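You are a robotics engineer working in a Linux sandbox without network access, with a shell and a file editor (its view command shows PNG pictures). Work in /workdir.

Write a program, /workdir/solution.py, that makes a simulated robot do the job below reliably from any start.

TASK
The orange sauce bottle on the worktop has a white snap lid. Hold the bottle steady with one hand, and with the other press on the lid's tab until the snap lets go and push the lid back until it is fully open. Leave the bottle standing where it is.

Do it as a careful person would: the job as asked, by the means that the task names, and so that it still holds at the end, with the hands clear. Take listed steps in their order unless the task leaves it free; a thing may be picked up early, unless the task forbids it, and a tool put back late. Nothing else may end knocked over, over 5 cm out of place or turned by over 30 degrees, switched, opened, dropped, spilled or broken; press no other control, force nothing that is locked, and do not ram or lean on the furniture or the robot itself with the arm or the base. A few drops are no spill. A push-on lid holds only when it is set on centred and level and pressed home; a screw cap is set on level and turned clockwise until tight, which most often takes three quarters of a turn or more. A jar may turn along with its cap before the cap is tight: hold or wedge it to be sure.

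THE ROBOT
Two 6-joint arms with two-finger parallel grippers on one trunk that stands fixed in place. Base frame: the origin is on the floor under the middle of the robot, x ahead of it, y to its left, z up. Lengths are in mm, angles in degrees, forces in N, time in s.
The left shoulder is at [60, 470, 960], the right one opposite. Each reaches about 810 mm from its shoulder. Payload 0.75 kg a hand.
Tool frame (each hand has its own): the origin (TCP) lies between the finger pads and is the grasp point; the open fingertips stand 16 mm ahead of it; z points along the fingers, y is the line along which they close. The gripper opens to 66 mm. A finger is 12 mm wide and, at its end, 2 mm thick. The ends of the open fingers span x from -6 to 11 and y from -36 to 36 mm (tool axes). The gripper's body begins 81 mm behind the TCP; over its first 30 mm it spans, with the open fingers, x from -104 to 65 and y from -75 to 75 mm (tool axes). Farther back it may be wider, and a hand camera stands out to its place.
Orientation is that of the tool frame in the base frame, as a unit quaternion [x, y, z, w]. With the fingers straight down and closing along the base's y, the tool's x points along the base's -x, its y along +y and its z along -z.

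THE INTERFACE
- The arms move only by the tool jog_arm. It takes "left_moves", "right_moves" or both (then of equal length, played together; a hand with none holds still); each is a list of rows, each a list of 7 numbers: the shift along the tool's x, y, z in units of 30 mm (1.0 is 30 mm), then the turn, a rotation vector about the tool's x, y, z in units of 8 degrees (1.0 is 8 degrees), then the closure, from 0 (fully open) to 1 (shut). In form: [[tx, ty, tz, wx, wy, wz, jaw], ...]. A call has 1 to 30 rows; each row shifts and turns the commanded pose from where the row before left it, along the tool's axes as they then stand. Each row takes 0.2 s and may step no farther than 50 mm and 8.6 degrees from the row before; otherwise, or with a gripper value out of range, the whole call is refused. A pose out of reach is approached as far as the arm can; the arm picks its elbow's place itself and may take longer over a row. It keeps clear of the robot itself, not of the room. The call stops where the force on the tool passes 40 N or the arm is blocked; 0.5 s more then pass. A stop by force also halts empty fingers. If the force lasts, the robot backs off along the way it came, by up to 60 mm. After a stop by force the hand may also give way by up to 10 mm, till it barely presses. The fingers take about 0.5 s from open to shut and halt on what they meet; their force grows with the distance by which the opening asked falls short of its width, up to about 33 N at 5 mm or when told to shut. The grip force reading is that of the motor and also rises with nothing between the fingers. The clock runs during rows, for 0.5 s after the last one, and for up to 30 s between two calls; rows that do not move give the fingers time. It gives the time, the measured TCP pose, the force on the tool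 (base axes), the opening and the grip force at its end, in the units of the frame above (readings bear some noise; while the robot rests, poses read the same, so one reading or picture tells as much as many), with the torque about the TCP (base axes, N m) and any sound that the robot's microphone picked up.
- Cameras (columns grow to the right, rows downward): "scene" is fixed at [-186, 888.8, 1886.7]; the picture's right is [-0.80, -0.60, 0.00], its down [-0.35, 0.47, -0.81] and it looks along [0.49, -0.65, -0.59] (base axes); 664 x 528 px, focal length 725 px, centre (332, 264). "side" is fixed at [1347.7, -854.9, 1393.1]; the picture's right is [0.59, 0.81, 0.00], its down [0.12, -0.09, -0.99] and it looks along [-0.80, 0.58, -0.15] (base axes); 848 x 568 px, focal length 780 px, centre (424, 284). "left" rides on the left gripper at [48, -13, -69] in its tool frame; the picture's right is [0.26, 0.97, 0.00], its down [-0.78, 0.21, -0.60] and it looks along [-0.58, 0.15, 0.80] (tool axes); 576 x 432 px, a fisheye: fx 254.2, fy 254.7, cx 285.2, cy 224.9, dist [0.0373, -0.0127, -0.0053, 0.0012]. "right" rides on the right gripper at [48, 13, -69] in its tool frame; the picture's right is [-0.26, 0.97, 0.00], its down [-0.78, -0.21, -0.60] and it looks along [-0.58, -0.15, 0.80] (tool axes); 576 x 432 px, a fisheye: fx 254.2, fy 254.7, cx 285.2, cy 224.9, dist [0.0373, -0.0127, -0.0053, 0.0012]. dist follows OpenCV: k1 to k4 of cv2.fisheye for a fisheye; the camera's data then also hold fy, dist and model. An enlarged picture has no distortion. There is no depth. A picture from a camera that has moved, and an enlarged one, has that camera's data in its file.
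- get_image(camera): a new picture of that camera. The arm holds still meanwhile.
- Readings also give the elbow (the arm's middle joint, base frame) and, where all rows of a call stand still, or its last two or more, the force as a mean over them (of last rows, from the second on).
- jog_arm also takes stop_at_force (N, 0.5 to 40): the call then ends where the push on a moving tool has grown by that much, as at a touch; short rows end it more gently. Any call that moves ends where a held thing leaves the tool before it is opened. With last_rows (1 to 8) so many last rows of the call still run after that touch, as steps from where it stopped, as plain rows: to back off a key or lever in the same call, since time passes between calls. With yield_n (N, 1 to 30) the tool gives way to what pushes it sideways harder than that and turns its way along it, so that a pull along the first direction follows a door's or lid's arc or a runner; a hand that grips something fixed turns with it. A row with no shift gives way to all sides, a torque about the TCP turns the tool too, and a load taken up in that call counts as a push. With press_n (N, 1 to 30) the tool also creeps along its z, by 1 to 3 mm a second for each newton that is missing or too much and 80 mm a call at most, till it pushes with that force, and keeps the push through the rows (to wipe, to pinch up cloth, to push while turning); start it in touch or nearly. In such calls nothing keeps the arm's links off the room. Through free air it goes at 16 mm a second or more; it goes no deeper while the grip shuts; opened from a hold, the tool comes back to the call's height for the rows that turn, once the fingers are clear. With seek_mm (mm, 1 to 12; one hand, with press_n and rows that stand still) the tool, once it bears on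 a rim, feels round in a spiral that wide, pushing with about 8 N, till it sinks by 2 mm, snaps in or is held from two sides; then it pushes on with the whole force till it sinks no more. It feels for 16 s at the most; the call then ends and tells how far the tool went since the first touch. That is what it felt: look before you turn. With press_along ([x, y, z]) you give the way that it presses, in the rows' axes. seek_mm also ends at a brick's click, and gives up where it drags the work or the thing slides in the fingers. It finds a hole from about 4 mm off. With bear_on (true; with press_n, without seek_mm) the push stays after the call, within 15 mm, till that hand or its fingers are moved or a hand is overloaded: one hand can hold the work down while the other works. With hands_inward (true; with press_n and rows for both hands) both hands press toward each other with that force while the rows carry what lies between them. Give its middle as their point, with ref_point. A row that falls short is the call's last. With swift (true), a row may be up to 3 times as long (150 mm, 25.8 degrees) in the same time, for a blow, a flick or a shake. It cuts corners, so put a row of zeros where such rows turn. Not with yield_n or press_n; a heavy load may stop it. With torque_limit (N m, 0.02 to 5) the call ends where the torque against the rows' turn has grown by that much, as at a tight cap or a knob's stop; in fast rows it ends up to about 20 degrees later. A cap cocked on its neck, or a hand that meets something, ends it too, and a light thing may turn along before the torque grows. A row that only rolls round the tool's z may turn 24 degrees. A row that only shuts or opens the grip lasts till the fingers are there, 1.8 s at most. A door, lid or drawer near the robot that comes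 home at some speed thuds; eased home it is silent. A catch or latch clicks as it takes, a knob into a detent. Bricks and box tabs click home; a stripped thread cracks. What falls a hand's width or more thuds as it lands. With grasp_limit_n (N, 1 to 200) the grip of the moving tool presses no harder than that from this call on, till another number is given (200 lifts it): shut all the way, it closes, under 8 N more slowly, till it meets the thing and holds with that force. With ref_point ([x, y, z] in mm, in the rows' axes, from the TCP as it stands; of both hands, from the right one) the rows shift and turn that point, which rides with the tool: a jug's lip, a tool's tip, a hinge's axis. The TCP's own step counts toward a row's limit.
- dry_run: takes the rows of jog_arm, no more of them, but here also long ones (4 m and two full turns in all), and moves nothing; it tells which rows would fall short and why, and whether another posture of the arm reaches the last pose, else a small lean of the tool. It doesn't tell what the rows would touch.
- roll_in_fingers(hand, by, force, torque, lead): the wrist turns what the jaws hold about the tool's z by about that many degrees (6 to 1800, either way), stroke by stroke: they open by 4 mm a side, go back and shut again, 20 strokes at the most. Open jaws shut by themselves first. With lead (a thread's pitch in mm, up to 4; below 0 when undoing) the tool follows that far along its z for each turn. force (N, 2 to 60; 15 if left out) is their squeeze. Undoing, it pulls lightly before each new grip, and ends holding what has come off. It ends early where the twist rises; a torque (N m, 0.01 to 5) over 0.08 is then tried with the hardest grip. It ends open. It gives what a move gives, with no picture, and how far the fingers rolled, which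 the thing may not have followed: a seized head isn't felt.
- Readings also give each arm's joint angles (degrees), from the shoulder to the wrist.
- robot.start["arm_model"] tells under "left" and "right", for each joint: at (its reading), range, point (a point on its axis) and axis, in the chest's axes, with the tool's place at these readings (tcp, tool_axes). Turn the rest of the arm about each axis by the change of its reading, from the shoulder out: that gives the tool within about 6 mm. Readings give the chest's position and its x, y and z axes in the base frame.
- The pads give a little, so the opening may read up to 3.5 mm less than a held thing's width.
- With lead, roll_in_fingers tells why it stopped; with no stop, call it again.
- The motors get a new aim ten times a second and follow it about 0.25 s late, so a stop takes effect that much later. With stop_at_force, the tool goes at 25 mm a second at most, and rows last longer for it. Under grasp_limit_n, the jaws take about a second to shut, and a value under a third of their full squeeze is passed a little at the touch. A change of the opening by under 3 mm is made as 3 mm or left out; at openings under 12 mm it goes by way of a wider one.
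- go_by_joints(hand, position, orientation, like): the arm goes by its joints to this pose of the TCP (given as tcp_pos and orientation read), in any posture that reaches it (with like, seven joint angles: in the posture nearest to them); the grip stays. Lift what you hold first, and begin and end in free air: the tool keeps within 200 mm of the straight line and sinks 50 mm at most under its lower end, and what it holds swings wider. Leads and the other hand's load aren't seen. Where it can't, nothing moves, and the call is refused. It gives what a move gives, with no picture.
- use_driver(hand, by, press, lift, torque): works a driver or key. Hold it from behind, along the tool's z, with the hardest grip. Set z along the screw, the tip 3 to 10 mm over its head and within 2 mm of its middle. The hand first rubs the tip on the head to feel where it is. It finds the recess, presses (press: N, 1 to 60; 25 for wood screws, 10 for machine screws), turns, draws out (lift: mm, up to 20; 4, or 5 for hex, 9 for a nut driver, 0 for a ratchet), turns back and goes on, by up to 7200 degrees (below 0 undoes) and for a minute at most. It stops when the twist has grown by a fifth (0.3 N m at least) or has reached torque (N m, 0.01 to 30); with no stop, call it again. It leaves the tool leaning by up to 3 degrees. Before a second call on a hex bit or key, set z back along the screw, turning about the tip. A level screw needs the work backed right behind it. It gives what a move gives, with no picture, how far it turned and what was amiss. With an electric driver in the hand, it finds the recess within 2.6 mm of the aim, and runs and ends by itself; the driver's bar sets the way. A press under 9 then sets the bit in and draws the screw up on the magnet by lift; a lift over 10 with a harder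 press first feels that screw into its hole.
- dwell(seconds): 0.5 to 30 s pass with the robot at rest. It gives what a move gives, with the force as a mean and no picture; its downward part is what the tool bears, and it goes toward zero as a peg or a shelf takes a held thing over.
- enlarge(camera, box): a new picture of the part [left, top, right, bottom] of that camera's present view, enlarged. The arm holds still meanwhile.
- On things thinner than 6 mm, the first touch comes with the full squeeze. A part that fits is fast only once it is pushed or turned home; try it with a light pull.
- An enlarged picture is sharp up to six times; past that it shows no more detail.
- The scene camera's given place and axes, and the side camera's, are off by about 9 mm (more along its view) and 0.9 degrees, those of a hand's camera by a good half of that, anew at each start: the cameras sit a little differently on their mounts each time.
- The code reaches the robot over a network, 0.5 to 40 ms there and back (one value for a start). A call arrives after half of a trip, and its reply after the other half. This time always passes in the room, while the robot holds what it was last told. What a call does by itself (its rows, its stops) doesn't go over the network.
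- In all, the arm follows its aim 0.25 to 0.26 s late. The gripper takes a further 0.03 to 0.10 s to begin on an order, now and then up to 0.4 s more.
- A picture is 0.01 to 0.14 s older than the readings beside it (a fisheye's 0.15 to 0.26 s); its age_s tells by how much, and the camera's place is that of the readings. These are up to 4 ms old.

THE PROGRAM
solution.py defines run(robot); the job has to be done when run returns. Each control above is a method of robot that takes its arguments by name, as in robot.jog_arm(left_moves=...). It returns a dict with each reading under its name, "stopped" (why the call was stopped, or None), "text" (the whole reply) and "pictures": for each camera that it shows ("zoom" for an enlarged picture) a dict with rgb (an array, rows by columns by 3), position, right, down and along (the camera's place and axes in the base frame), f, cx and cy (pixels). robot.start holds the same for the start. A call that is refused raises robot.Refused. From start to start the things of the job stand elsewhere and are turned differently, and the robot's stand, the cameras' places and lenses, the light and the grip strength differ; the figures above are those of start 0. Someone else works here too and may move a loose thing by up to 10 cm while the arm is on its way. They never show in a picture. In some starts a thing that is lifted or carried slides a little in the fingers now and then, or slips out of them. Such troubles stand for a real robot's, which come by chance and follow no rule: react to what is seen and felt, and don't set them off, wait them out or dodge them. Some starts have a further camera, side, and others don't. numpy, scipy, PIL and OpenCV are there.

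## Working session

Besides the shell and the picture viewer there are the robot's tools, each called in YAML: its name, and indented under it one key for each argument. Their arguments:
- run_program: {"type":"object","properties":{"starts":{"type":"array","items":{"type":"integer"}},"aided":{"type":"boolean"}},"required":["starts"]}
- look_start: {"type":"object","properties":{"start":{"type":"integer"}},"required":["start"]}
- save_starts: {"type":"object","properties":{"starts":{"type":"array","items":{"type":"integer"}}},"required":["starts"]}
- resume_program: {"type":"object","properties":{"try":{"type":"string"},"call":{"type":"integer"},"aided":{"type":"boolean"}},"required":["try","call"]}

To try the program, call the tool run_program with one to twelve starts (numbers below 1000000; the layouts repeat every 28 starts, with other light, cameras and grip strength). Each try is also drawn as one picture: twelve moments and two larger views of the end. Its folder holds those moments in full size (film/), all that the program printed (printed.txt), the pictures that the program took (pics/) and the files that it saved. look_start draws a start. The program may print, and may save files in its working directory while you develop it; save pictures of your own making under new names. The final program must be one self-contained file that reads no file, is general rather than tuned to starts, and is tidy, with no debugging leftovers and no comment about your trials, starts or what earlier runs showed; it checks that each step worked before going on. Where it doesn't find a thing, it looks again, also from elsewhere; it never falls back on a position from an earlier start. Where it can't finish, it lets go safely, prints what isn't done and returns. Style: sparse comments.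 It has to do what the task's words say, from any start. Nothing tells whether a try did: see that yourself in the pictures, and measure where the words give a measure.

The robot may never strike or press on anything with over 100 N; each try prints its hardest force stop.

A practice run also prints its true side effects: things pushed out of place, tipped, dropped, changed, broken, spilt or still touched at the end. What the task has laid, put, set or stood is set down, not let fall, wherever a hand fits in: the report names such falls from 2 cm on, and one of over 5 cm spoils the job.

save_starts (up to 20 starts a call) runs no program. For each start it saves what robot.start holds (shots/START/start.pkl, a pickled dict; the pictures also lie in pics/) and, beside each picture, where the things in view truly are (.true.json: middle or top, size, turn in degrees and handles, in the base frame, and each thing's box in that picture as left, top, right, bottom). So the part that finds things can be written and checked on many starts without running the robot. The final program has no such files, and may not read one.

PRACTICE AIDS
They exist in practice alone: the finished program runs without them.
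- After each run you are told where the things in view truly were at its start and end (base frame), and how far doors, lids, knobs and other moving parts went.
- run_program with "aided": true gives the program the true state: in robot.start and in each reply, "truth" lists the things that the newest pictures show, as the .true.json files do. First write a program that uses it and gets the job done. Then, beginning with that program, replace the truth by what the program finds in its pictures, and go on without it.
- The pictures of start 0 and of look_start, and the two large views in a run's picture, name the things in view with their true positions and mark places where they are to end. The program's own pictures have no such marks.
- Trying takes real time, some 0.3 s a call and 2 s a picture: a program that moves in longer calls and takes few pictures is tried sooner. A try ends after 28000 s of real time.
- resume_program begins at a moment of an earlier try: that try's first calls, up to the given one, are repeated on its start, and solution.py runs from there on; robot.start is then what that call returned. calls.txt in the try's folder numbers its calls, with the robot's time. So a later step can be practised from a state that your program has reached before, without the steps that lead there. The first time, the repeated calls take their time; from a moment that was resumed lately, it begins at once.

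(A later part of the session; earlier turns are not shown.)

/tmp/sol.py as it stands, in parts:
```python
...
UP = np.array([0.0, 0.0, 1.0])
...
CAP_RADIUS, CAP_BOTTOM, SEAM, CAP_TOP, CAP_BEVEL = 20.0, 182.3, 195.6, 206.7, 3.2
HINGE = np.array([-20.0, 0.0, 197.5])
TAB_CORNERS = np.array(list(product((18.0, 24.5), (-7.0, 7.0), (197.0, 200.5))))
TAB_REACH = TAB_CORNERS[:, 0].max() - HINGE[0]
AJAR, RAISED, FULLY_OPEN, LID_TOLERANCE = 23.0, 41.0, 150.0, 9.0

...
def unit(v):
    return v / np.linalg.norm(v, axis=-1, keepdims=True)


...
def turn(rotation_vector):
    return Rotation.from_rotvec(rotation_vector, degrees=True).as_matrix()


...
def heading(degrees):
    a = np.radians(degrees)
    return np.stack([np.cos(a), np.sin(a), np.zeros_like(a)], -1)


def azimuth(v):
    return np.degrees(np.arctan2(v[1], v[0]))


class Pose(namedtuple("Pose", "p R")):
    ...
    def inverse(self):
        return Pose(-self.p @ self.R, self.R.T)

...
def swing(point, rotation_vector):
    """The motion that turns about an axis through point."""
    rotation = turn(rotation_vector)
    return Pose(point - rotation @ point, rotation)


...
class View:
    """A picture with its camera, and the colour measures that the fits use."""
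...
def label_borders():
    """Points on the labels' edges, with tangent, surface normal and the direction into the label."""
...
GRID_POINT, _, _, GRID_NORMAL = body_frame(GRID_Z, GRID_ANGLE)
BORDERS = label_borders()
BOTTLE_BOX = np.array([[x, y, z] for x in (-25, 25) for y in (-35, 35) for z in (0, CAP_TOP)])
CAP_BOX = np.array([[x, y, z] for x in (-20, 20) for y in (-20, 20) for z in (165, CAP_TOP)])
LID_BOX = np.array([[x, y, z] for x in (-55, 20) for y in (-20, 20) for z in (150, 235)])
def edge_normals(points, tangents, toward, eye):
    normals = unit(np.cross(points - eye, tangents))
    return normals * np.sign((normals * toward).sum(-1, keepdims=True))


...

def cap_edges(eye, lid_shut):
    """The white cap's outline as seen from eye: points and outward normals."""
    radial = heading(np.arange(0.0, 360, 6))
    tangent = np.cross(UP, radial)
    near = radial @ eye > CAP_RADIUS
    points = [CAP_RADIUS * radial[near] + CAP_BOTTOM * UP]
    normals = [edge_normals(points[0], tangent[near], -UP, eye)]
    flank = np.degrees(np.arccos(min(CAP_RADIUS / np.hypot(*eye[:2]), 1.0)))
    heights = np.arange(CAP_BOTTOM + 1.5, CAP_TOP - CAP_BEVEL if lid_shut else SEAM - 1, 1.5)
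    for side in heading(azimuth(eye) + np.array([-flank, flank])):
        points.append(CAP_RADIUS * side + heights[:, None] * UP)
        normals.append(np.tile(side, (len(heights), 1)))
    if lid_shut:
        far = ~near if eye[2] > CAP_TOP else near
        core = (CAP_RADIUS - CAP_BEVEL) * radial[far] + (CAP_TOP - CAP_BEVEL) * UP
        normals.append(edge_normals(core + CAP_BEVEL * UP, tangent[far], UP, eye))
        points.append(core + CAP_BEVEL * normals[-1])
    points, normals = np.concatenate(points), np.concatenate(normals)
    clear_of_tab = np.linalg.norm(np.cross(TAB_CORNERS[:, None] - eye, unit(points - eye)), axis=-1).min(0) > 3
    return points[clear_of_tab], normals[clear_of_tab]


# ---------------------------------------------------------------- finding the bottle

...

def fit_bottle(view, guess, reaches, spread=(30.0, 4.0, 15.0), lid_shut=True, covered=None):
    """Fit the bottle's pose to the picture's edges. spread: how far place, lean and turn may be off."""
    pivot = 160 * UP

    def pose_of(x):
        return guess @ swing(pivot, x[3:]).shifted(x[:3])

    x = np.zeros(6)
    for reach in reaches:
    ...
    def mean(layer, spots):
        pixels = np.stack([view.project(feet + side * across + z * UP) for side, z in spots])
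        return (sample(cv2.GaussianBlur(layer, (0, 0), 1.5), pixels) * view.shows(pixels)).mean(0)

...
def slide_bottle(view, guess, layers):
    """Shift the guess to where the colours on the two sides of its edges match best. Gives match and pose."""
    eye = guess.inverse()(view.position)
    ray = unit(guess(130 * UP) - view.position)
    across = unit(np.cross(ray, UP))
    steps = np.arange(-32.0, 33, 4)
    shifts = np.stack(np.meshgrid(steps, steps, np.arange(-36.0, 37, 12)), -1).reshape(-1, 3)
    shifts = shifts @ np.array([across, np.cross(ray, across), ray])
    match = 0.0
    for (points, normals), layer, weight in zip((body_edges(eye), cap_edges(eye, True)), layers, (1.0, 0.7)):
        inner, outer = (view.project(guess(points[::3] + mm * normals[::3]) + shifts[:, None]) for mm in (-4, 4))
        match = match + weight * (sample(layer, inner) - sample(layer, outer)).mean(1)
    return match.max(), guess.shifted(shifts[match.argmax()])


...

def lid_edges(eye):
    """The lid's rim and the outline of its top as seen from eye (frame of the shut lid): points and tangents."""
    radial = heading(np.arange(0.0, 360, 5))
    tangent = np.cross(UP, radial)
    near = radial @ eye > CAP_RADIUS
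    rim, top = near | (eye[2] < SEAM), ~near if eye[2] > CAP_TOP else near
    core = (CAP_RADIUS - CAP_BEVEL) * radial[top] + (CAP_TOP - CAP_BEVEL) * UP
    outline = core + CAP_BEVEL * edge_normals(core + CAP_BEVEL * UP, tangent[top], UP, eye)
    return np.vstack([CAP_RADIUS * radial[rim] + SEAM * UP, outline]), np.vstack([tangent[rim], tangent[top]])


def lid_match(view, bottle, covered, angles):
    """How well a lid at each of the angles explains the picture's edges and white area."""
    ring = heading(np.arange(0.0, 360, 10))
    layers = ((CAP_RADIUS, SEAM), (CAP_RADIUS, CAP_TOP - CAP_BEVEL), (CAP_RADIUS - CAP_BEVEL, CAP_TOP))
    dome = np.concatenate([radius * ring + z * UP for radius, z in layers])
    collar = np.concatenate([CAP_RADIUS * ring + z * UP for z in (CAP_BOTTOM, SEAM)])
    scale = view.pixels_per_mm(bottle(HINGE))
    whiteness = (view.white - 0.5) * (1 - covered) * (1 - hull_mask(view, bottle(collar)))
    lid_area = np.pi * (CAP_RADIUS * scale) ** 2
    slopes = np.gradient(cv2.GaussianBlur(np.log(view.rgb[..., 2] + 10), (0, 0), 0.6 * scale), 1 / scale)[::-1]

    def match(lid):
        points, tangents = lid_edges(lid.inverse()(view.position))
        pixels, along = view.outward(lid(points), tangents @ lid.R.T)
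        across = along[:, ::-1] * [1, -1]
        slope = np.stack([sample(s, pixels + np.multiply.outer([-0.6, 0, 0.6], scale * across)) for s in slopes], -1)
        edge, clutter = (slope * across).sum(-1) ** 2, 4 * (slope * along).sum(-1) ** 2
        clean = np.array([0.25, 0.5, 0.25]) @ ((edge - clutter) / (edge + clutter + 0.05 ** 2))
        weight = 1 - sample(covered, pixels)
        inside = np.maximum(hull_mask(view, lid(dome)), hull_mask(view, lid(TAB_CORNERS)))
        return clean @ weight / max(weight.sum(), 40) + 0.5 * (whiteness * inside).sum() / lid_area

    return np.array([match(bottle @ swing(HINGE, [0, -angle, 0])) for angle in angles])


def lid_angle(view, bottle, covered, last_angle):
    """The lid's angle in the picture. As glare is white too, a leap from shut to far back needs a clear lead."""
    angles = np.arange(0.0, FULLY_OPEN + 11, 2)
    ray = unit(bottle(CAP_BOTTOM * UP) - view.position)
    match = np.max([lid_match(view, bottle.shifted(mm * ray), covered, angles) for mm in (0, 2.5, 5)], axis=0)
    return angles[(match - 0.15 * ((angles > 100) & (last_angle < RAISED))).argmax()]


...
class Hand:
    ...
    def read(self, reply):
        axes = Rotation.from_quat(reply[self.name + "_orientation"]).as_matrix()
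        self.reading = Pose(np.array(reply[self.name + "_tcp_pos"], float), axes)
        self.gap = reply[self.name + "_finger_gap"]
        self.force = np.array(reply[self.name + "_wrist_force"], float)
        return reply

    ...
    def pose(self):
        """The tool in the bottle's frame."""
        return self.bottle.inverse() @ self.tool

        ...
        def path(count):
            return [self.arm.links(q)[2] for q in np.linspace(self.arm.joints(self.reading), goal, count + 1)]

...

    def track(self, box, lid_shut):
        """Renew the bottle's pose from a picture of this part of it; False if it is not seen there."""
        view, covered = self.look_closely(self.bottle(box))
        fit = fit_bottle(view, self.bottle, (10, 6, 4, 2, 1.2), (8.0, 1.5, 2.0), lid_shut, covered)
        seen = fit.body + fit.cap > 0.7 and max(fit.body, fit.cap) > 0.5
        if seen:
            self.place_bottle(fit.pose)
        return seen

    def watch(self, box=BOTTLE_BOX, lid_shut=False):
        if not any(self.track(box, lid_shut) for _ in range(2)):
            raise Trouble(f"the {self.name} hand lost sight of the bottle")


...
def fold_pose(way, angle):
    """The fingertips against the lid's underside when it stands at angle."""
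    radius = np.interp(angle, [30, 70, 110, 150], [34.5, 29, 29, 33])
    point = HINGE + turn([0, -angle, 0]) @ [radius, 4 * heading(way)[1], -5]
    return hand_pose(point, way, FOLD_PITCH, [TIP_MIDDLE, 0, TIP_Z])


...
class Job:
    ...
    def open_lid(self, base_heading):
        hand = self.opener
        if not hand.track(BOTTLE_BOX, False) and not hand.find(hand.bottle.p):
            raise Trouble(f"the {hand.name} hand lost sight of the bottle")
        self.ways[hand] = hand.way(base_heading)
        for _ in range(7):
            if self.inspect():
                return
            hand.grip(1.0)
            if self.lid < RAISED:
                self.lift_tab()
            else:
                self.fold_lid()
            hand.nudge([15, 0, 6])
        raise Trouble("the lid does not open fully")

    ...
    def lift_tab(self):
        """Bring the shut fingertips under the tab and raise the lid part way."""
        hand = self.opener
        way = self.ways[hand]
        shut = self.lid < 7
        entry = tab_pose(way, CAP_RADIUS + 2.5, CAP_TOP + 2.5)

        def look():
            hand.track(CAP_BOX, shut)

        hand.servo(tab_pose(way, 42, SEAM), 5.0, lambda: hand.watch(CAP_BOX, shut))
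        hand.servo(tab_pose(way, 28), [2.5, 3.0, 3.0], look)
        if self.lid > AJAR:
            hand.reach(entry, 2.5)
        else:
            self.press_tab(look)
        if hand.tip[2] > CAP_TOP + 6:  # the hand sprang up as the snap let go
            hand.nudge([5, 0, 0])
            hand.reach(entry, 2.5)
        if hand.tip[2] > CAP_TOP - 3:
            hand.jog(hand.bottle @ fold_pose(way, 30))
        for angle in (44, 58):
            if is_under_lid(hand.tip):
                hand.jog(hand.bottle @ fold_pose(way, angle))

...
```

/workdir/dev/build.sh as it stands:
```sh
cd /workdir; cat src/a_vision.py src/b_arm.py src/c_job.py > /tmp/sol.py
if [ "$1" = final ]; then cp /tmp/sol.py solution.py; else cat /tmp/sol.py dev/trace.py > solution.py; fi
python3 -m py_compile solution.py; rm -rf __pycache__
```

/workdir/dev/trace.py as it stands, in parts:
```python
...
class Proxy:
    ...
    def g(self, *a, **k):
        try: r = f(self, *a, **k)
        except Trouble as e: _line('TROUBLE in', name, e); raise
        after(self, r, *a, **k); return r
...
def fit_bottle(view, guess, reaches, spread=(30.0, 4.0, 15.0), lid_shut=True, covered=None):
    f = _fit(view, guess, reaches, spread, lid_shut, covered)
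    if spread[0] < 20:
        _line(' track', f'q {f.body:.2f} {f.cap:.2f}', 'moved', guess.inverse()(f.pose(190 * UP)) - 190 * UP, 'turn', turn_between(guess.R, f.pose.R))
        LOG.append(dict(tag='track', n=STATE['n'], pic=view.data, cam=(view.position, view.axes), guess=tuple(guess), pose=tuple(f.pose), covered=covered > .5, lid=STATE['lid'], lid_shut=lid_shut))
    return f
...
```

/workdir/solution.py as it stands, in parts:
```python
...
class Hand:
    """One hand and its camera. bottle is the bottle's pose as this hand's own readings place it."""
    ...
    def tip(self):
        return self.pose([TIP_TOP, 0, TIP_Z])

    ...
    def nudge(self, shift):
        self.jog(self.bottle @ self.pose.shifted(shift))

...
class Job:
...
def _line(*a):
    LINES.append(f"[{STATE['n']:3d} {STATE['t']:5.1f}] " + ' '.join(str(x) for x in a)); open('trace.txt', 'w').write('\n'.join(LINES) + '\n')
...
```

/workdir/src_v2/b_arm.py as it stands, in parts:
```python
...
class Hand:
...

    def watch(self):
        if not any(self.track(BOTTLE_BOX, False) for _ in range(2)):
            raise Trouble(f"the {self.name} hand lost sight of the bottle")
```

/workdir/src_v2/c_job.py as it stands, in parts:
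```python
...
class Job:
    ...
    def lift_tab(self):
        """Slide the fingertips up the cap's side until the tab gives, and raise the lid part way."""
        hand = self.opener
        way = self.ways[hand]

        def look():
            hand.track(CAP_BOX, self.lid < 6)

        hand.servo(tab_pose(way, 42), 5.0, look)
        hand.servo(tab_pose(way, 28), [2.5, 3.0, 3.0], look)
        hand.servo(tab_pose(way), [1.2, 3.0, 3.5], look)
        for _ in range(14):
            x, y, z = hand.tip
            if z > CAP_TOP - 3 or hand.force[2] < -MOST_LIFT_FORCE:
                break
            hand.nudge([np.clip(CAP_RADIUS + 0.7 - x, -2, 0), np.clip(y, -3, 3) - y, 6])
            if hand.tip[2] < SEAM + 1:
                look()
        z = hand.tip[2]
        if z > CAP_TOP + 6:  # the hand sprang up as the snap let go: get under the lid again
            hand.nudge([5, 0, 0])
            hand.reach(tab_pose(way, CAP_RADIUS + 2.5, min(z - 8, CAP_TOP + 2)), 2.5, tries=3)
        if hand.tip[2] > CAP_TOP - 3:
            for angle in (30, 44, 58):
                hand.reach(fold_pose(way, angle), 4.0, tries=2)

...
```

View /tmp/m1.png

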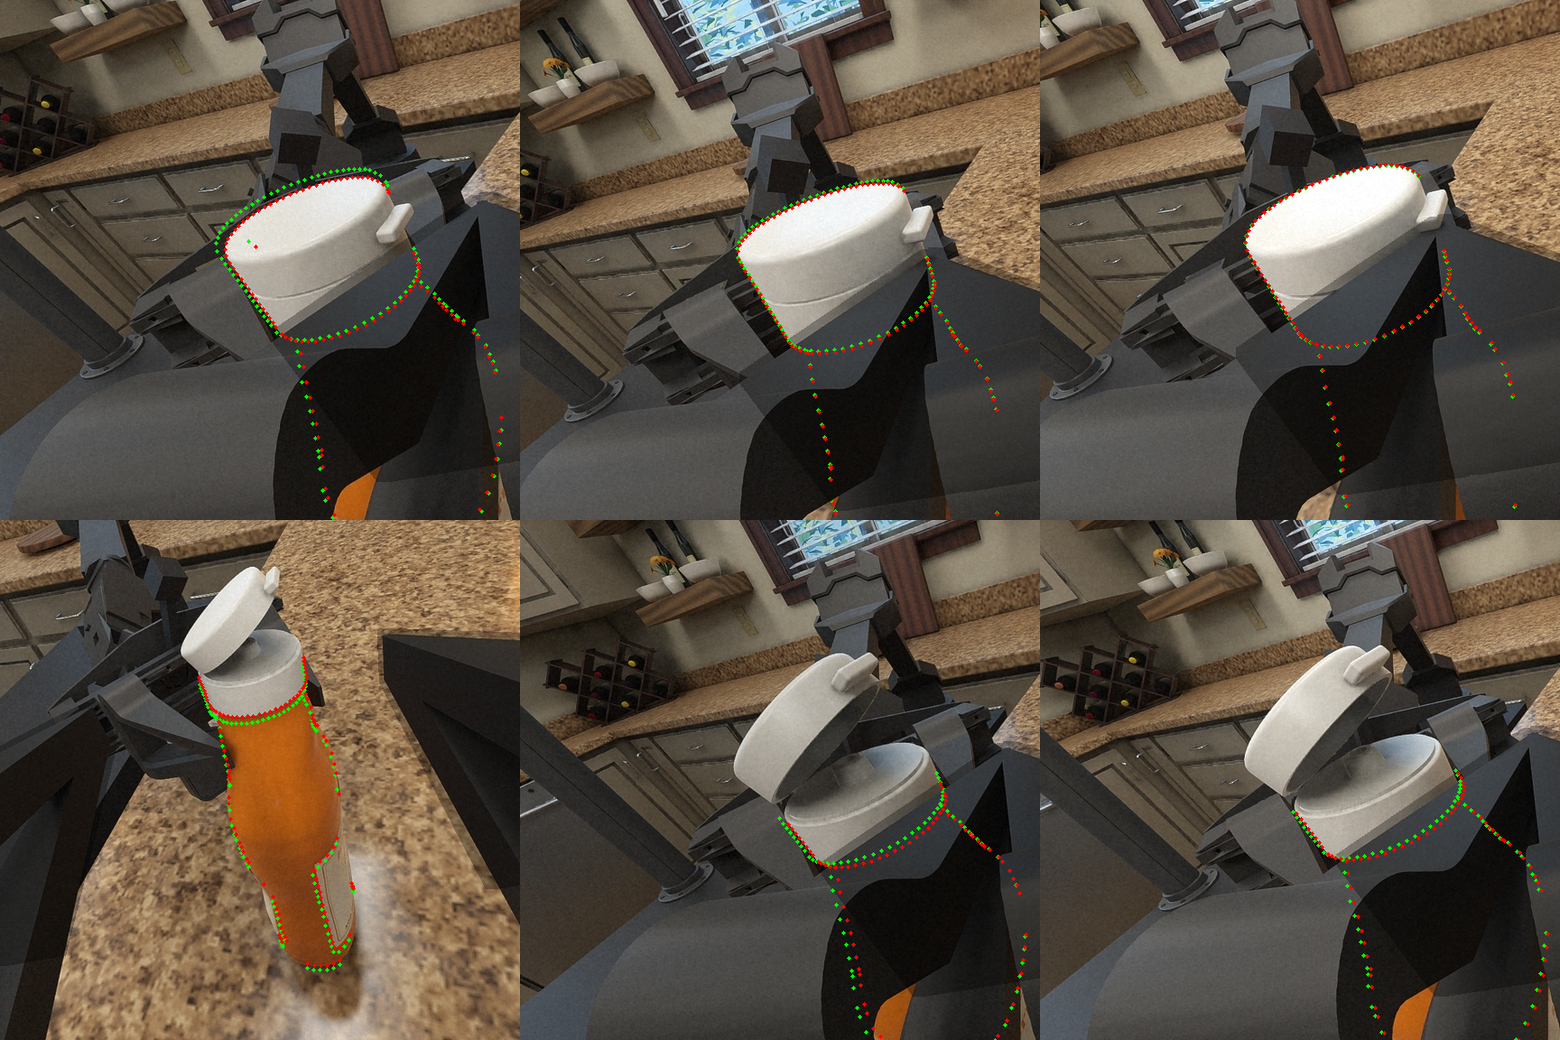

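```bash
cd /workdir && rm -rf src_v4 && cp -r src src_v4 && cp /tmp/sol.py /tmp/sol_old.py && python3 - <<'E'
import re
p='src/a_vision.py'; s=open(p).read()
a=s.index('def cap_edges(eye, lid_shut):'); b=s.index('# ---------------------------------------------------------------- finding the bottle')
s=s[:a]+'''def lid_frame(angle):
    return swing(HINGE, [0, -angle, 0])


def flank_edges(eye, low, high):
    """The two sides of the cap's outline between two heights: points and outward normals."""
    flank = np.degrees(np.arccos(min(CAP_RADIUS / np.hypot(*eye[:2]), 1.0)))
    z, angle = (a.ravel() for a in np.meshgrid(np.arange(low, high, 1.5), azimuth(eye) + np.array([-flank, flank])))
    return CAP_RADIUS * heading(angle) + z[:, None] * UP, heading(angle)


def top_edges(eye):
    """The outline of the shut lid's rounded top: points and outward normals."""
    radial = RING[(RING @ eye > CAP_RADIUS) != (eye[2] > CAP_TOP)]
    core = (CAP_RADIUS - CAP_BEVEL) * radial + (CAP_TOP - CAP_BEVEL) * UP
    normals = edge_normals(core + CAP_BEVEL * UP, np.cross(UP, radial), UP, eye)
    return core + CAP_BEVEL * normals, normals


def cap_edges(eye, lid):
    """The white cap's outline as seen from eye: points and outward normals. lid: its angle, None if unknown."""
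    near = RING[RING @ eye > CAP_RADIUS]
    rim = CAP_RADIUS * near + CAP_BOTTOM * UP
    parts = [(rim, edge_normals(rim, np.cross(UP, near), -UP, eye)), flank_edges(eye, CAP_BOTTOM + 1.5, SEAM - 1)]
    frame = lid_frame(lid or 0.0)
    if lid is not None:
        lid_eye = frame.inverse()(eye)
        for points, normals in (flank_edges(lid_eye, SEAM, CAP_TOP - CAP_BEVEL), top_edges(lid_eye)):
            parts.append((frame(points), normals @ frame.R.T))
    points, normals = (np.concatenate(part) for part in zip(*parts))
    clear_of_tab = np.linalg.norm(np.cross(frame(TAB_CORNERS)[:, None] - eye, unit(points - eye)), axis=-1).min(0) > 3
    return points[clear_of_tab], normals[clear_of_tab]


'''+s[b:]
s=s.replace("BORDERS = label_borders()\n","BORDERS = label_borders()\nRING = heading(np.arange(0.0, 360, 6))\n")
s=s.replace("spread=(30.0, 4.0, 15.0), lid_shut=True, covered=None","spread=(30.0, 4.0, 15.0), lid=0.0, covered=None")
s=s.replace("cap_edges(eye, lid_shut)","cap_edges(eye, lid)").replace("cap_edges(eye, True)","cap_edges(eye, 0.0)")
a=s.index('def lid_edges(eye):'); b=s.index('def lid_match(')
s=s[:a]+'''def lid_edges(eye):
    """The lid's rim and the outline of its top as seen from eye (frame of the shut lid): points and tangents."""
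    rim = CAP_RADIUS * RING[(RING @ eye > CAP_RADIUS) | (eye[2] < SEAM)] + SEAM * UP
    points = np.vstack([rim, top_edges(eye)[0]])
    return points, unit(np.cross(UP, points))


'''+s[b:]
s=s.replace("    ring = heading(np.arange(0.0, 360, 10))\n","").replace("radius * ring + z","radius * RING + z").replace("CAP_RADIUS * ring + z","CAP_RADIUS * RING + z")
s=s.replace("max(weight.sum(), 40)","max(weight.sum(), 33)")
s=s.replace("match(bottle @ swing(HINGE, [0, -angle, 0]))","match(bottle @ lid_frame(angle))")
open(p,'w').write(s)

p='src/b_arm.py'; s=open(p).read()
s=s.replace("def track(self, box, lid_shut):","def track(self, box=BOTTLE_BOX, lid=None):").replace("(8.0, 1.5, 2.0), lid_shut, covered)","(8.0, 1.5, 2.0), lid, covered)")
s=s.replace("""    def watch(self, box=BOTTLE_BOX, lid_shut=False):
        if not any(self.track(box, lid_shut) for _ in range(2)):""","""    def watch(self):
        if not any(self.track() for _ in range(2)):""")
open(p,'w').write(s)

p='src/c_job.py'; s=open(p).read()
s=s.replace("hand.track(BOTTLE_BOX, False)","hand.track()")
s=s.replace("        shut = self.lid < 7\n","")
s=s.replace("hand.track(CAP_BOX, shut)\n","hand.track(CAP_BOX, self.lid if self.lid > SHUT else 0.0)\n")
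s=s.replace("5.0, lambda: hand.watch(CAP_BOX, shut))","5.0, look)")
s=s.replace("point = HINGE + turn([0, -angle, 0]) @ [radius, 4 * heading(way)[1], -5]","point = lid_frame(angle)(HINGE + [radius, 4 * heading(way)[1], -5])")
open(p,'w').write(s)
p='src/a_vision.py'; s=open(p).read()
s=s.replace("AJAR, RAISED, FULLY_OPEN, LID_TOLERANCE = 23.0, 41.0, 150.0, 9.0","SHUT, AJAR, RAISED, FULLY_OPEN, LID_TOLERANCE = 7.0, 23.0, 41.0, 150.0, 9.0")
open(p,'w').write(s)
p='dev/trace.py'; s=open(p).read()
s=s.replace("spread=(30.0, 4.0, 15.0), lid_shut=True, covered=None","spread=(30.0, 4.0, 15.0), lid=0.0, covered=None").replace("spread, lid_shut, covered)","spread, lid, covered)").replace("lid_shut=lid_shut","lid_shut=lid is not None, lid_used=lid")
open(p,'w').write(s)
E
sh dev/build.sh; diff /tmp/sol_old.py /tmp/sol.py; cat dev/t25.py; ls runs/*/log.pkl | cut -d_ -f1 | sort | uniq -c
```

```text
25c25
< AJAR, RAISED, FULLY_OPEN, LID_TOLERANCE = 23.0, 41.0, 150.0, 9.0
---
> SHUT, AJAR, RAISED, FULLY_OPEN, LID_TOLERANCE = 7.0, 23.0, 41.0, 150.0, 9.0
222a223
> RING = heading(np.arange(0.0, 360, 6))
259,265c260,265
< def cap_edges(eye, lid_shut):
<     """The white cap's outline as seen from eye: points and outward normals."""
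<     radial = heading(np.arange(0.0, 360, 6))
<     tangent = np.cross(UP, radial)
<     near = radial @ eye > CAP_RADIUS
<     points = [CAP_RADIUS * radial[near] + CAP_BOTTOM * UP]
<     normals = [edge_normals(points[0], tangent[near], -UP, eye)]
---
> def lid_frame(angle):
>     return swing(HINGE, [0, -angle, 0])
> 
> 
> def flank_edges(eye, low, high):
>     """The two sides of the cap's outline between two heights: points and outward normals."""
267,277c267,290
<     heights = np.arange(CAP_BOTTOM + 1.5, CAP_TOP - CAP_BEVEL if lid_shut else SEAM - 1, 1.5)
<     for side in heading(azimuth(eye) + np.array([-flank, flank])):
<         points.append(CAP_RADIUS * side + heights[:, None] * UP)
<         normals.append(np.tile(side, (len(heights), 1)))
<     if lid_shut:
<         far = ~near if eye[2] > CAP_TOP else near
<         core = (CAP_RADIUS - CAP_BEVEL) * radial[far] + (CAP_TOP - CAP_BEVEL) * UP
<         normals.append(edge_normals(core + CAP_BEVEL * UP, tangent[far], UP, eye))
<         points.append(core + CAP_BEVEL * normals[-1])
<     points, normals = np.concatenate(points), np.concatenate(normals)
<     clear_of_tab = np.linalg.norm(np.cross(TAB_CORNERS[:, None] - eye, unit(points - eye)), axis=-1).min(0) > 3
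---
>     z, angle = (a.ravel() for a in np.meshgrid(np.arange(low, high, 1.5), azimuth(eye) + np.array([-flank, flank])))
>     return CAP_RADIUS * heading(angle) + z[:, None] * UP, heading(angle)
> 
> 
> def top_edges(eye):
>     """The outline of the shut lid's rounded top: points and outward normals."""
>     radial = RING[(RING @ eye > CAP_RADIUS) != (eye[2] > CAP_TOP)]
>     core = (CAP_RADIUS - CAP_BEVEL) * radial + (CAP_TOP - CAP_BEVEL) * UP
>     normals = edge_normals(core + CAP_BEVEL * UP, np.cross(UP, radial), UP, eye)
>     return core + CAP_BEVEL * normals, normals
> 
> 
> def cap_edges(eye, lid):
>     """The white cap's outline as seen from eye: points and outward normals. lid: its angle, None if unknown."""
>     near = RING[RING @ eye > CAP_RADIUS]
>     rim = CAP_RADIUS * near + CAP_BOTTOM * UP
>     parts = [(rim, edge_normals(rim, np.cross(UP, near), -UP, eye)), flank_edges(eye, CAP_BOTTOM + 1.5, SEAM - 1)]
>     frame = lid_frame(lid or 0.0)
>     if lid is not None:
>         lid_eye = frame.inverse()(eye)
>         for points, normals in (flank_edges(lid_eye, SEAM, CAP_TOP - CAP_BEVEL), top_edges(lid_eye)):
>             parts.append((frame(points), normals @ frame.R.T))
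>     points, normals = (np.concatenate(part) for part in zip(*parts))
>     clear_of_tab = np.linalg.norm(np.cross(frame(TAB_CORNERS)[:, None] - eye, unit(points - eye)), axis=-1).min(0) > 3
286c299
< def fit_bottle(view, guess, reaches, spread=(30.0, 4.0, 15.0), lid_shut=True, covered=None):
---
> def fit_bottle(view, guess, reaches, spread=(30.0, 4.0, 15.0), lid=0.0, covered=None):
297c310
<         body, cap = body_edges(eye), cap_edges(eye, lid_shut)
---
>         body, cap = body_edges(eye), cap_edges(eye, lid)
350c363
<     for (points, normals), layer, weight in zip((body_edges(eye), cap_edges(eye, True)), layers, (1.0, 0.7)):
---
>     for (points, normals), layer, weight in zip((body_edges(eye), cap_edges(eye, 0.0)), layers, (1.0, 0.7)):
386,392c399,401
<     radial = heading(np.arange(0.0, 360, 5))
<     tangent = np.cross(UP, radial)
<     near = radial @ eye > CAP_RADIUS
<     rim, top = near | (eye[2] < SEAM), ~near if eye[2] > CAP_TOP else near
<     core = (CAP_RADIUS - CAP_BEVEL) * radial[top] + (CAP_TOP - CAP_BEVEL) * UP
<     outline = core + CAP_BEVEL * edge_normals(core + CAP_BEVEL * UP, tangent[top], UP, eye)
<     return np.vstack([CAP_RADIUS * radial[rim] + SEAM * UP, outline]), np.vstack([tangent[rim], tangent[top]])
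---
>     rim = CAP_RADIUS * RING[(RING @ eye > CAP_RADIUS) | (eye[2] < SEAM)] + SEAM * UP
>     points = np.vstack([rim, top_edges(eye)[0]])
>     return points, unit(np.cross(UP, points))
397d405
<     ring = heading(np.arange(0.0, 360, 10))
399,400c407,408
<     dome = np.concatenate([radius * ring + z * UP for radius, z in layers])
<     collar = np.concatenate([CAP_RADIUS * ring + z * UP for z in (CAP_BOTTOM, SEAM)])
---
>     dome = np.concatenate([radius * RING + z * UP for radius, z in layers])
>     collar = np.concatenate([CAP_RADIUS * RING + z * UP for z in (CAP_BOTTOM, SEAM)])
415c423
<         return clean @ weight / max(weight.sum(), 40) + 0.5 * (whiteness * inside).sum() / lid_area
---
>         return clean @ weight / max(weight.sum(), 33) + 0.5 * (whiteness * inside).sum() / lid_area
417c425
<     return np.array([match(bottle @ swing(HINGE, [0, -angle, 0])) for angle in angles])
---
>     return np.array([match(bottle @ lid_frame(angle)) for angle in angles])
731c739
<     def track(self, box, lid_shut):
---
>     def track(self, box=BOTTLE_BOX, lid=None):
734c742
<         fit = fit_bottle(view, self.bottle, (10, 6, 4, 2, 1.2), (8.0, 1.5, 2.0), lid_shut, covered)
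---
>         fit = fit_bottle(view, self.bottle, (10, 6, 4, 2, 1.2), (8.0, 1.5, 2.0), lid, covered)
740,741c748,749
<     def watch(self, box=BOTTLE_BOX, lid_shut=False):
<         if not any(self.track(box, lid_shut) for _ in range(2)):
---
>     def watch(self):
>         if not any(self.track() for _ in range(2)):
772c780
<     point = HINGE + turn([0, -angle, 0]) @ [radius, 4 * heading(way)[1], -5]
---
>     point = lid_frame(angle)(HINGE + [radius, 4 * heading(way)[1], -5])
896c904
<         if not hand.track(BOTTLE_BOX, False) and not hand.find(hand.bottle.p):
---
>         if not hand.track() and not hand.find(hand.bottle.p):
924d931
<         shut = self.lid < 7
928c935
<             hand.track(CAP_BOX, shut)
---
>             hand.track(CAP_BOX, self.lid if self.lid > SHUT else 0.0)
930c937
<         hand.servo(tab_pose(way, 42, SEAM), 5.0, lambda: hand.watch(CAP_BOX, shut))
---
>         hand.servo(tab_pose(way, 42, SEAM), 5.0, look)
import pickle,sys,glob,numpy as np
sys.path.insert(0,'/tmp')
import sol, sol_old
from multiprocessing import Pool
np.set_printoptions(precision=1,suppress=True,linewidth=200)
def job(f):
    out=[]
    for e in pickle.load(open(f,'rb')):
        if e['tag']=='track' and e['lid_shut']:
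            r=[]
            for m in (sol_old,sol):
                v=m.View(e['pic'],m.Pose(*e['cam'])); g=m.Pose(*e['guess'])
                fit=m.fit_bottle(v,g,(10,6,4,2,1.2),(8.0,1.5,2.0),True,e['covered'].astype(np.float32))
                r.append((g.inverse()(fit.pose(190*m.UP))-190*m.UP,fit.body,fit.cap))
            out.append((f[5:-8],e['n'],r))
    return out
if __name__=='__main__':
    R=sum(Pool(4).map(job,sorted(glob.glob('runs/02[12357]*/log.pkl'))),[])
    d=np.array([np.linalg.norm(r[2][0][0]-r[2][1][0]) for r in R]); print(len(R),np.percentile(d,[50,90,97,100]))
    for k in np.argsort(-d)[:14]:
        f,n,r=R[k]; print(f,n,'old',r[0][0],'%.2f %.2f'%r[0][1:],'new',r[1][0],'%.2f %.2f'%r[1][1:])
    for i in (0,1):
        ok=[(r[2][i][1]+r[2][i][2]>0.7 and max(r[2][i][1:])>0.5) for r in R]; print('accepted',sum(ok),'cap q',np.percentile([r[2][i][2] for r in R],[0,5,50]).round(2).tolist())
      1 runs/004
     10 runs/005
      1 runs/006
      1 runs/008
      1 runs/009
      4 runs/011
      6 runs/013
      6 runs/014
     12 runs/015
      6 runs/016
      6 runs/017
      8 runs/018
      8 runs/019
     12 runs/020
      6 runs/021
     12 runs/022
      8 runs/023
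      2 runs/025
     12 runs/027
     12 runs/028
      3 runs/031
     12 runs/041
```

```bash
cd /workdir && cat > dev/t27.py <<'E'
import pickle,sys,glob,numpy as np
sys.path.insert(0,'/tmp')
import sol, sol_old
from multiprocessing import Pool
np.set_printoptions(precision=1,suppress=True,linewidth=200)
def job(f):
    out=[];lids=[];ajar=[];last=0.0
    for e in pickle.load(open(f,'rb')):
        if e['tag']=='lid':
            r=[m.lid_angle(m.View(e['pic'],m.Pose(*e['cam'])),m.Pose(*e['pose']),e['covered'].astype(np.float32),last) for m in (sol_old,sol)]
            last=r[0]; lids.append((f[5:-8],e['n'],e['lid'],*r))
        if e['tag']=='track' and 'lid_shut' in e:
            r=[]
            close=np.linalg.norm(e['cam'][0]-sol.Pose(*e['guess'])(190*sol.UP))<135 and e['covered'].mean()>0.15 and 7<last<41
            if not e['lid_shut'] and not close: continue
            for m,l in ((sol_old,e['lid_shut']),(sol,0.0 if e['lid_shut'] else last)):
                v=m.View(e['pic'],m.Pose(*e['cam'])); g=m.Pose(*e['guess'])
                fit=m.fit_bottle(v,g,(10,6,4,2,1.2),(8.0,1.5,2.0),l,e['covered'].astype(np.float32))
                r.append((g.inverse()(fit.pose(190*m.UP))-190*m.UP,fit.body,fit.cap))
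            (out if e['lid_shut'] else ajar).append((f[5:-8],e['n'],r,last,e['lid']))
    return out,lids,ajar
if __name__=='__main__':
    A=Pool(4).map(job,sorted(glob.glob('runs/02[0123578]*/log.pkl')+glob.glob('runs/0[34]*/log.pkl')))
    R,Ld,J=(sum((a[i] for a in A),[]) for i in range(3))
    d=np.array([np.linalg.norm(r[2][0][0]-r[2][1][0]) for r in R]); print(len(R),np.percentile(d,[50,90,97,100]))
    for k in np.argsort(-d)[:6]:
        f,n,r,*_=R[k]; print(f,n,'old',r[0][0],'%.2f %.2f'%r[0][1:],'new',r[1][0],'%.2f %.2f'%r[1][1:])
    for i in (0,1):
        ok=[(r[2][i][1]+r[2][i][2]>0.7 and max(r[2][i][1:])>0.5) for r in R]; print('accepted',sum(ok))
    print(len(Ld),'lid differences'); [print(l) for l in Ld if abs(l[3]-l[4])>2]
    for i in (3,4):
        e=np.array([l[i]-l[2] for l in Ld if l[2] is not None]); print(len(e),np.percentile(e,[0,5,50,95,100]))
    for f,n,r,last,t in J: print(f,n,last,t,'old',r[0][0],'%.2f %.2f'%r[0][1:],'new',r[1][0],'%.2f %.2f'%r[1][1:])
E
time python3 dev/t27.py
```

```text
453 [0.  0.  0.5 3.6]
020_start45 251 old [-9.3  0.6 -1.6] 0.29 0.38 new [-7.5 -2.   0.3] 0.55 0.40
020_start45 162 old [-7.5  1.1 -1.3] 0.25 0.36 new [-9.2  3.6 -3.2] 0.24 0.41
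020_start45 88 old [-8.9  1.2 -1.4] 0.29 0.41 new [-7.4 -1.1 -0.2] 0.57 0.44
020_start45 110 old [-9.8  2.1 -3. ] 0.24 0.42 new [-10.8   3.5  -4. ] 0.24 0.42
020_start45 136 old [ 2.5 -0.7  1.3] 0.00 0.34 new [ 1.3 -1.8  1.7] 0.00 0.23
020_start45 291 old [-8.8 10.7 -9.2] 0.25 0.39 new [ -8.9  12.  -10. ] 0.00 0.38
accepted 413
accepted 415
330 lid differences
('020_start42', 82, None, np.float64(150.0), np.float64(146.0))
('020_start43', 70, None, np.float64(146.0), np.float64(152.0))
('020_start48', 74, None, np.float64(152.0), np.float64(148.0))
('020_start48', 86, None, np.float64(152.0), np.float64(148.0))
('022_start61', 87, None, np.float64(150.0), np.float64(146.0))
('023_start14', 98, 150.0, np.float64(150.0), np.float64(146.0))
('023_start3', 130, 150.0, np.float64(146.0), np.float64(152.0))
('023_start7', 112, 150.0, np.float64(150.0), np.float64(146.0))
('028_start1422', 85, 150.0, np.float64(152.0), np.float64(148.0))
('028_start1423', 87, 150.0, np.float64(146.0), np.float64(150.0))
('028_start1424', 85, 150.0, np.float64(150.0), np.float64(146.0))
('031_start28022', 68, 150.0, np.float64(146.0), np.float64(150.0))
('031_start28022', 80, 150.0, np.float64(146.0), np.float64(152.0))
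('041_start28022', 71, 150.0, np.float64(146.0), np.float64(152.0))
('041_start28049', 59, 54.1, np.float64(54.0), np.float64(58.0))
205 [-6.  -4.   0.   2.2  4. ]
205 [-4.  -4.   0.   2.1  4. ]
023_start3 84 20.0 18.5 old [-0.2 -0.2  0.5] 0.45 1.00 new [-1.4 -0.3 -0.4] 0.35 0.97
023_start3 87 20.0 18.5 old [-0.1  0.  -0.3] 0.45 1.00 new [-0.9 -0.1 -1.1] 0.40 0.97
023_start3 90 20.0 18.4 old [-0.1 -0.2  0.4] 0.40 1.00 new [-1.  -0.3 -0.4] 0.35 0.97
028_start1427 56 30.0 29.9 old [-0.6 -0.   0.2] 0.40 0.83 new [-0.9  0.  -0.1] 0.35 0.90
028_start1427 58 30.0 29.9 old [-0.4  0.1 -0.8] 0.25 0.75 new [-0.9  0.2 -1.2] 0.20 0.86
041_start1402 47 18.0 15.9 old [ 0.2  0.7 -0.8] 0.05 0.75 new [-1.2  2.1 -2.5] 0.05 1.00
041_start1402 49 18.0 15.9 old [-0.2 -1.  -1. ] 0.00 0.65 new [-2.   1.  -3.3] 0.05 0.98
041_start1402 52 18.0 15.8 old [-0.6 -0.9 -0.5] 0.00 0.60 new [-2.   0.9 -2.5] 0.00 0.98
041_start1402 54 18.0 15.8 old [-0.3 -0.8 -0.6] 0.00 0.55 new [-1.8  1.1 -2.7] 0.00 0.98
041_start28030 95 32.0 31.0 old [ 0.6  0.1 -0.8] 0.00 0.50 new [-2.3  2.7 -3.1] 0.00 1.00
041_start28030 96 32.0 31.0 old [ 0.7  0.1 -0.9] 0.00 0.50 new [-2.2  2.7 -3.2] 0.00 1.00
041_start28030 136 32.0 30.8 old [-1.1  2.5 -2.4] 0.05 0.50 new [-1.3  2.8 -2.9] 0.00 0.98
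041_start28030 137 32.0 30.8 old [ 0.9  0.5 -1. ] 0.00 0.50 new [-1.4  2.8 -2.9] 0.00 0.98
041_start28030 180 32.0 30.6 old [-0.1  0.9 -1. ] 0.05 0.45 new [-1.1  1.8 -2.9] 0.00 0.98
041_start28030 181 32.0 30.6 old [ 0.6 -0.1 -0.9] 0.00 0.50 new [-1.4  1.7 -2.7] 0.00 0.98
real	2m24.484s
user	4m33.006s
sys	0m8.645s
```

```bash
cd /workdir && cat > dev/faults2.py <<'E'

_FIRED = []
class _Cut(Exception): pass
_run2 = run
def run(robot):
    mode = int(abs(robot.start['pictures']['scene']['position'][0]) * 10) % 3
    limit = (SEAM + 2.5, SEAM + 8, SEAM + 15)[mode]
    print('CUT AT', limit)
    lift, jog = Job.lift_tab, Hand.jog
    def cut_jog(self, *a, **k):
        jog(self, *a, **k)
        if self.jaw and self.tip[0] < 24 and self.tip[2] > limit and abs(self.tip[1]) < 8: raise _Cut()
    def g(self):
        if _FIRED: return lift(self)
        _FIRED.append(1); Hand.jog = cut_jog
        try: lift(self)
        except _Cut:
            _line('CUT'); Hand.jog = jog
            self.opener.nudge([6, 0, -3])
        Hand.jog = jog
    Job.lift_tab = g
    _run2(robot)
E
sh dev/build.sh; cat dev/faults2.py >> solution.py; python3 -m py_compile solution.py; rm -rf __pycache__
```

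```text
(no output)
```

run_program:
  starts: [28030,56002,56008,56012,56017,56026,56030,56036,56040,56045,56021,56022]
  aided: true

```text
start 28030: the program ran to its end; ended at 148 s after 113 calls; force stops 0; side effects: none; picture: runs/042_start28030/film.png
truly, at the start (base frame, mm): burger sauce bottle middle [494.0, -146.0, 1012.0], turned 100.0 degrees; burger sauce bottle flip lid middle [494.0, -146.0, 1114.0], turned to -0.0 degrees (shut 0.0, open 150.0)
truly, at the end (base frame, mm): burger sauce bottle middle [493.0, -144.0, 1012.0], turned 101.0 degrees; burger sauce bottle flip lid middle [455.0, -151.0, 1118.0], turned to 150.0 degrees (shut 0.0, open 150.0)
truly, parts that move: burger sauce bottle flip lid turns from 0 (shut) to 150 (open) degrees: -0 at the start, -0 to 150 on the way, 150 at the end; casserole drawer slides from 0 (shut) to 456 (open) mm: 0 at the start, 0 to 0 on the way, 0 at the end
CUT AT 203.6
right psi -82 hold -50; 0/-0.0 38/36.1 38/36.0 66/65.5 148/150.0 148/150.0 The bottle stands and its lid is fully open (seen at 148 degrees).

start 56002: the program ran to its end; ended at 145 s after 107 calls; force stops 0; side effects: none; picture: runs/042_start56002/film.png
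truly, at the start (base frame, mm): burger sauce bottle middle [494.0, -146.0, 1012.0], turned 100.0 degrees; burger sauce bottle flip lid middle [494.0, -146.0, 1114.0], turned to -0.0 degrees (shut 0.0, open 150.0)
truly, at the end (base frame, mm): burger sauce bottle middle [488.0, -154.0, 1012.0], turned 101.0 degrees; burger sauce bottle flip lid middle [450.0, -161.0, 1118.0], turned to 150.0 degrees (shut 0.0, open 150.0)
truly, parts that move: burger sauce bottle flip lid turns from 0 (shut) to 150 (open) degrees: -0 at the start, -0 to 150 on the way, 150 at the end
CUT AT 210.6
right psi -82 hold -51; 0/-0.0 30/29.3 66/64.7 148/150.0 148/150.0 The bottle stands and its lid is fully open (seen at 148 degrees).

start 56008: the program ran to its end; ended at 133 s after 102 calls; force stops 0; side effects: none; picture: runs/042_start56008/film.png
truly, at the start (base frame, mm): burger sauce bottle middle [496.0, -48.0, 1012.0], turned 124.0 degrees; burger sauce bottle flip lid middle [496.0, -48.0, 1114.0], turned to -0.0 degrees (shut 0.0, open 150.0)
truly, at the end (base frame, mm): burger sauce bottle middle [498.0, -49.0, 1012.0], turned 124.0 degrees; burger sauce bottle flip lid middle [465.0, -71.0, 1118.0], turned to 150.0 degrees (shut 0.0, open 150.0)
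truly, parts that move: burger sauce bottle flip lid turns from 0 (shut) to 150 (open) degrees: -0 at the start, -0 to 150 on the way, 150 at the end; casserole drawer slides from 0 (shut) to 456 (open) mm: 0 at the start, 0 to 0 on the way, 0 at the end
CUT AT 203.6
left psi 51 hold 28; 2/-0.0 26/25.8 64/62.1 148/150.0 148/150.0 The bottle stands and its lid is fully open (seen at 148 degrees).

start 56012: the program ran to its end; ended at 151 s after 115 calls; force stops 0; side effects: none; picture: runs/042_start56012/film.png
truly, at the start (base frame, mm): burger sauce bottle middle [510.0, -34.0, 1012.0], turned 117.0 degrees; burger sauce bottle flip lid middle [510.0, -34.0, 1114.0], turned to -0.0 degrees (shut 0.0, open 150.0)
truly, at the end (base frame, mm): burger sauce bottle middle [511.0, -33.0, 1012.0], turned 117.0 degrees; burger sauce bottle flip lid middle [476.0, -50.0, 1118.0], turned to 150.0 degrees (shut 0.0, open 150.0)
truly, parts that move: burger sauce bottle flip lid turns from 0 (shut) to 150 (open) degrees: -0 at the start, -0 to 150 on the way, 150 at the end
CUT AT 203.6
left psi 60 hold 32; 2/-0.0 24/21.4 26/24.4 64/63.9 148/150.0 146/150.0 The bottle stands and its lid is fully open (seen at 146 degrees).

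start 56017: the program ran to its end; ended at 143 s after 116 calls; force stops 0; side effects: none; picture: runs/042_start56017/film.png
truly, at the start (base frame, mm): burger sauce bottle middle [599.0, 55.0, 1012.0], turned -78.0 degrees; burger sauce bottle flip lid middle [599.0, 55.0, 1114.0], turned to -0.0 degrees (shut 0.0, open 150.0)
truly, at the end (base frame, mm): burger sauce bottle middle [600.0, 54.0, 1012.0], turned -87.0 degrees; burger sauce bottle flip lid middle [639.0, 56.0, 1118.0], turned to 150.0 degrees (shut 0.0, open 150.0)
truly, parts that move: burger sauce bottle flip lid turns from 0 (shut) to 150 (open) degrees: -0 at the start, -0 to 150 on the way, 150 at the end
CUT AT 203.6
left psi -65 hold -134; 0/-0.0 46/45.3 150/150.0 150/150.0 The bottle stands and its lid is fully open (seen at 150 degrees).

start 56026: the program ran to its end; ended at 139 s after 103 calls; force stops 0; side effects: none; picture: runs/042_start56026/film.png
truly, at the start (base frame, mm): burger sauce bottle middle [344.0, -51.0, 1012.0], turned 90.0 degrees; burger sauce bottle flip lid middle [344.0, -51.0, 1114.0], turned to -0.0 degrees (shut 0.0, open 150.0)
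truly, at the end (base frame, mm): burger sauce bottle middle [342.0, -51.0, 1012.0], turned 90.0 degrees; burger sauce bottle flip lid middle [302.0, -51.0, 1118.0], turned to 150.0 degrees (shut 0.0, open 150.0)
truly, parts that move: burger sauce bottle flip lid turns from 0 (shut) to 150 (open) degrees: -0 at the start, -0 to 150 on the way, 150 at the end; casserole drawer slides from 0 (shut) to 456 (open) mm: 0 at the start, 0 to 0 on the way, 0 at the end
CUT AT 203.6
right psi -62 hold -49; 0/-0.0 28/27.5 60/60.0 148/150.0 148/150.0 The bottle stands and its lid is fully open (seen at 148 degrees).

start 56030: the program ran to its end; ended at 141 s after 105 calls; force stops 0; side effects: none; picture: runs/042_start56030/film.png
truly, at the start (base frame, mm): burger sauce bottle middle [494.0, -146.0, 1012.0], turned 100.0 degrees; burger sauce bottle flip lid middle [494.0, -146.0, 1114.0], turned to -0.0 degrees (shut 0.0, open 150.0)
truly, at the end (base frame, mm): burger sauce bottle middle [493.0, -150.0, 1012.0], turned 101.0 degrees; burger sauce bottle flip lid middle [454.0, -157.0, 1118.0], turned to 150.0 degrees (shut 0.0, open 150.0)
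truly, parts that move: burger sauce bottle flip lid turns from 0 (shut) to 150 (open) degrees: -0 at the start, -0 to 150 on the way, 150 at the end; casserole drawer slides from 0 (shut) to 456 (open) mm: 0 at the start, 0 to 0 on the way, 0 at the end
CUT AT 210.6
right psi -82 hold -51; 2/-0.0 42/40.9 148/150.0 148/150.0 The bottle stands and its lid is fully open (seen at 148 degrees).

start 56036: the program ran to its end; ended at 126 s after 95 calls; force stops 0; side effects: none; picture: runs/042_start56036/film.png
truly, at the start (base frame, mm): burger sauce bottle middle [496.0, -48.0, 1012.0], turned 124.0 degrees; burger sauce bottle flip lid middle [496.0, -48.0, 1114.0], turned to -0.0 degrees (shut 0.0, open 150.0)
truly, at the end (base frame, mm): burger sauce bottle middle [495.0, -48.0, 1012.0], turned 124.0 degrees; burger sauce bottle flip lid middle [462.0, -70.0, 1118.0], turned to 150.0 degrees (shut 0.0, open 150.0)
truly, parts that move: burger sauce bottle flip lid turns from 0 (shut) to 150 (open) degrees: -0 at the start, -0 to 150 on the way, 150 at the end; casserole drawer slides from 0 (shut) to 456 (open) mm: 0 at the start, 0 to 0 on the way, 0 at the end
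CUT AT 198.1
left psi 58 hold 32; 2/-0.0 24/23.2 62/61.5 146/150.0 146/150.0 The bottle stands and its lid is fully open (seen at 146 degrees).

start 56040: the program ran to its end; ended at 129 s after 96 calls; force stops 0; side effects: none; picture: runs/042_start56040/film.png
truly, at the start (base frame, mm): burger sauce bottle middle [510.0, -34.0, 1012.0], turned 117.0 degrees; burger sauce bottle flip lid middle [510.0, -34.0, 1114.0], turned to -0.0 degrees (shut 0.0, open 150.0)
truly, at the end (base frame, mm): burger sauce bottle middle [511.0, -33.0, 1012.0], turned 117.0 degrees; burger sauce bottle flip lid middle [476.0, -51.0, 1118.0], turned to 150.0 degrees (shut 0.0, open 150.0)
truly, parts that move: burger sauce bottle flip lid turns from 0 (shut) to 150 (open) degrees: -0 at the start, -0 to 150 on the way, 150 at the end
CUT AT 198.1
left psi 67 hold 34; 0/-0.0 20/19.3 62/61.5 148/150.0 148/150.0 The bottle stands and its lid is fully open (seen at 148 degrees).

start 56045: the program ran to its end; ended at 233 s after 182 calls; force stops 0; side effects: none; picture: runs/042_start56045/film.png
truly, at the start (base frame, mm): burger sauce bottle middle [599.0, 55.0, 1012.0], turned -78.0 degrees; burger sauce bottle flip lid middle [599.0, 55.0, 1114.0], turned to -0.0 degrees (shut 0.0, open 150.0)
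truly, at the end (base frame, mm): burger sauce bottle middle [595.0, 54.0, 1012.0], turned -81.0 degrees; burger sauce bottle flip lid middle [634.0, 60.0, 1118.0], turned to 150.0 degrees (shut 0.0, open 150.0)
truly, parts that move: burger sauce bottle flip lid turns from 0 (shut) to 150 (open) degrees: -0 at the start, -0 to 150 on the way, 150 at the end; pot drawer slides from 0 (shut) to 456 (open) mm: 0 at the start, 0 to 0 on the way, 0 at the end
CUT AT 198.1
left psi -65 hold -134; 2/-0.0 20/18.7 Attempt given up: the left hand rests on something.
left psi -65 hold -131; 20/18.3 66/65.5 150/150.0 150/150.0 The bottle stands and its lid is fully open (seen at 150 degrees).

start 56021: the program ran to its end; ended at 130 s after 101 calls; force stops 0; side effects: none; picture: runs/042_start56021/film.png
truly, at the start (base frame, mm): burger sauce bottle middle [408.0, 34.0, 1012.0], turned -18.0 degrees; burger sauce bottle flip lid middle [408.0, 34.0, 1114.0], turned to -0.0 degrees (shut 0.0, open 150.0)
truly, at the end (base frame, mm): burger sauce bottle middle [409.0, 33.0, 1012.0], turned -19.0 degrees; burger sauce bottle flip lid middle [422.0, 70.0, 1118.0], turned to 150.0 degrees (shut 0.0, open 150.0)
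truly, parts that move: burger sauce bottle flip lid turns from 0 (shut) to 150 (open) degrees: -0 at the start, -0 to 150 on the way, 150 at the end; casserole drawer slides from 0 (shut) to 456 (open) mm: 0 at the start, 0 to 0 on the way, 0 at the end
CUT AT 210.6
right psi 0 hold 39; 2/-0.0 20/18.7 42/39.9 146/150.0 150/150.0 The bottle stands and its lid is fully open (seen at 150 degrees).

start 56022: the program ran to its end; ended at 170 s after 131 calls; force stops 0; side effects: none; picture: runs/042_start56022/film.png
truly, at the start (base frame, mm): burger sauce bottle middle [453.0, 5.0, 1012.0], turned -13.0 degrees; burger sauce bottle flip lid middle [453.0, 5.0, 1114.0], turned to -0.0 degrees (shut 0.0, open 150.0)
truly, at the end (base frame, mm): burger sauce bottle middle [456.0, 5.0, 1012.0], turned -14.0 degrees; burger sauce bottle flip lid middle [466.0, 43.0, 1118.0], turned to 150.0 degrees (shut 0.0, open 150.0)
truly, parts that move: burger sauce bottle flip lid turns from 0 (shut) to 150 (open) degrees: -0 at the start, -0 to 150 on the way, 150 at the end; casserole drawer slides from 0 (shut) to 456 (open) mm: 0 at the start, 0 to 0 on the way, 0 at the end
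CUT AT 210.6
right psi -8 hold 40; 4/-0.0 38/36.1 38/35.9 62/60.1 148/150.0 148/150.0 The bottle stands and its lid is fully open (seen at 148 degrees).
```

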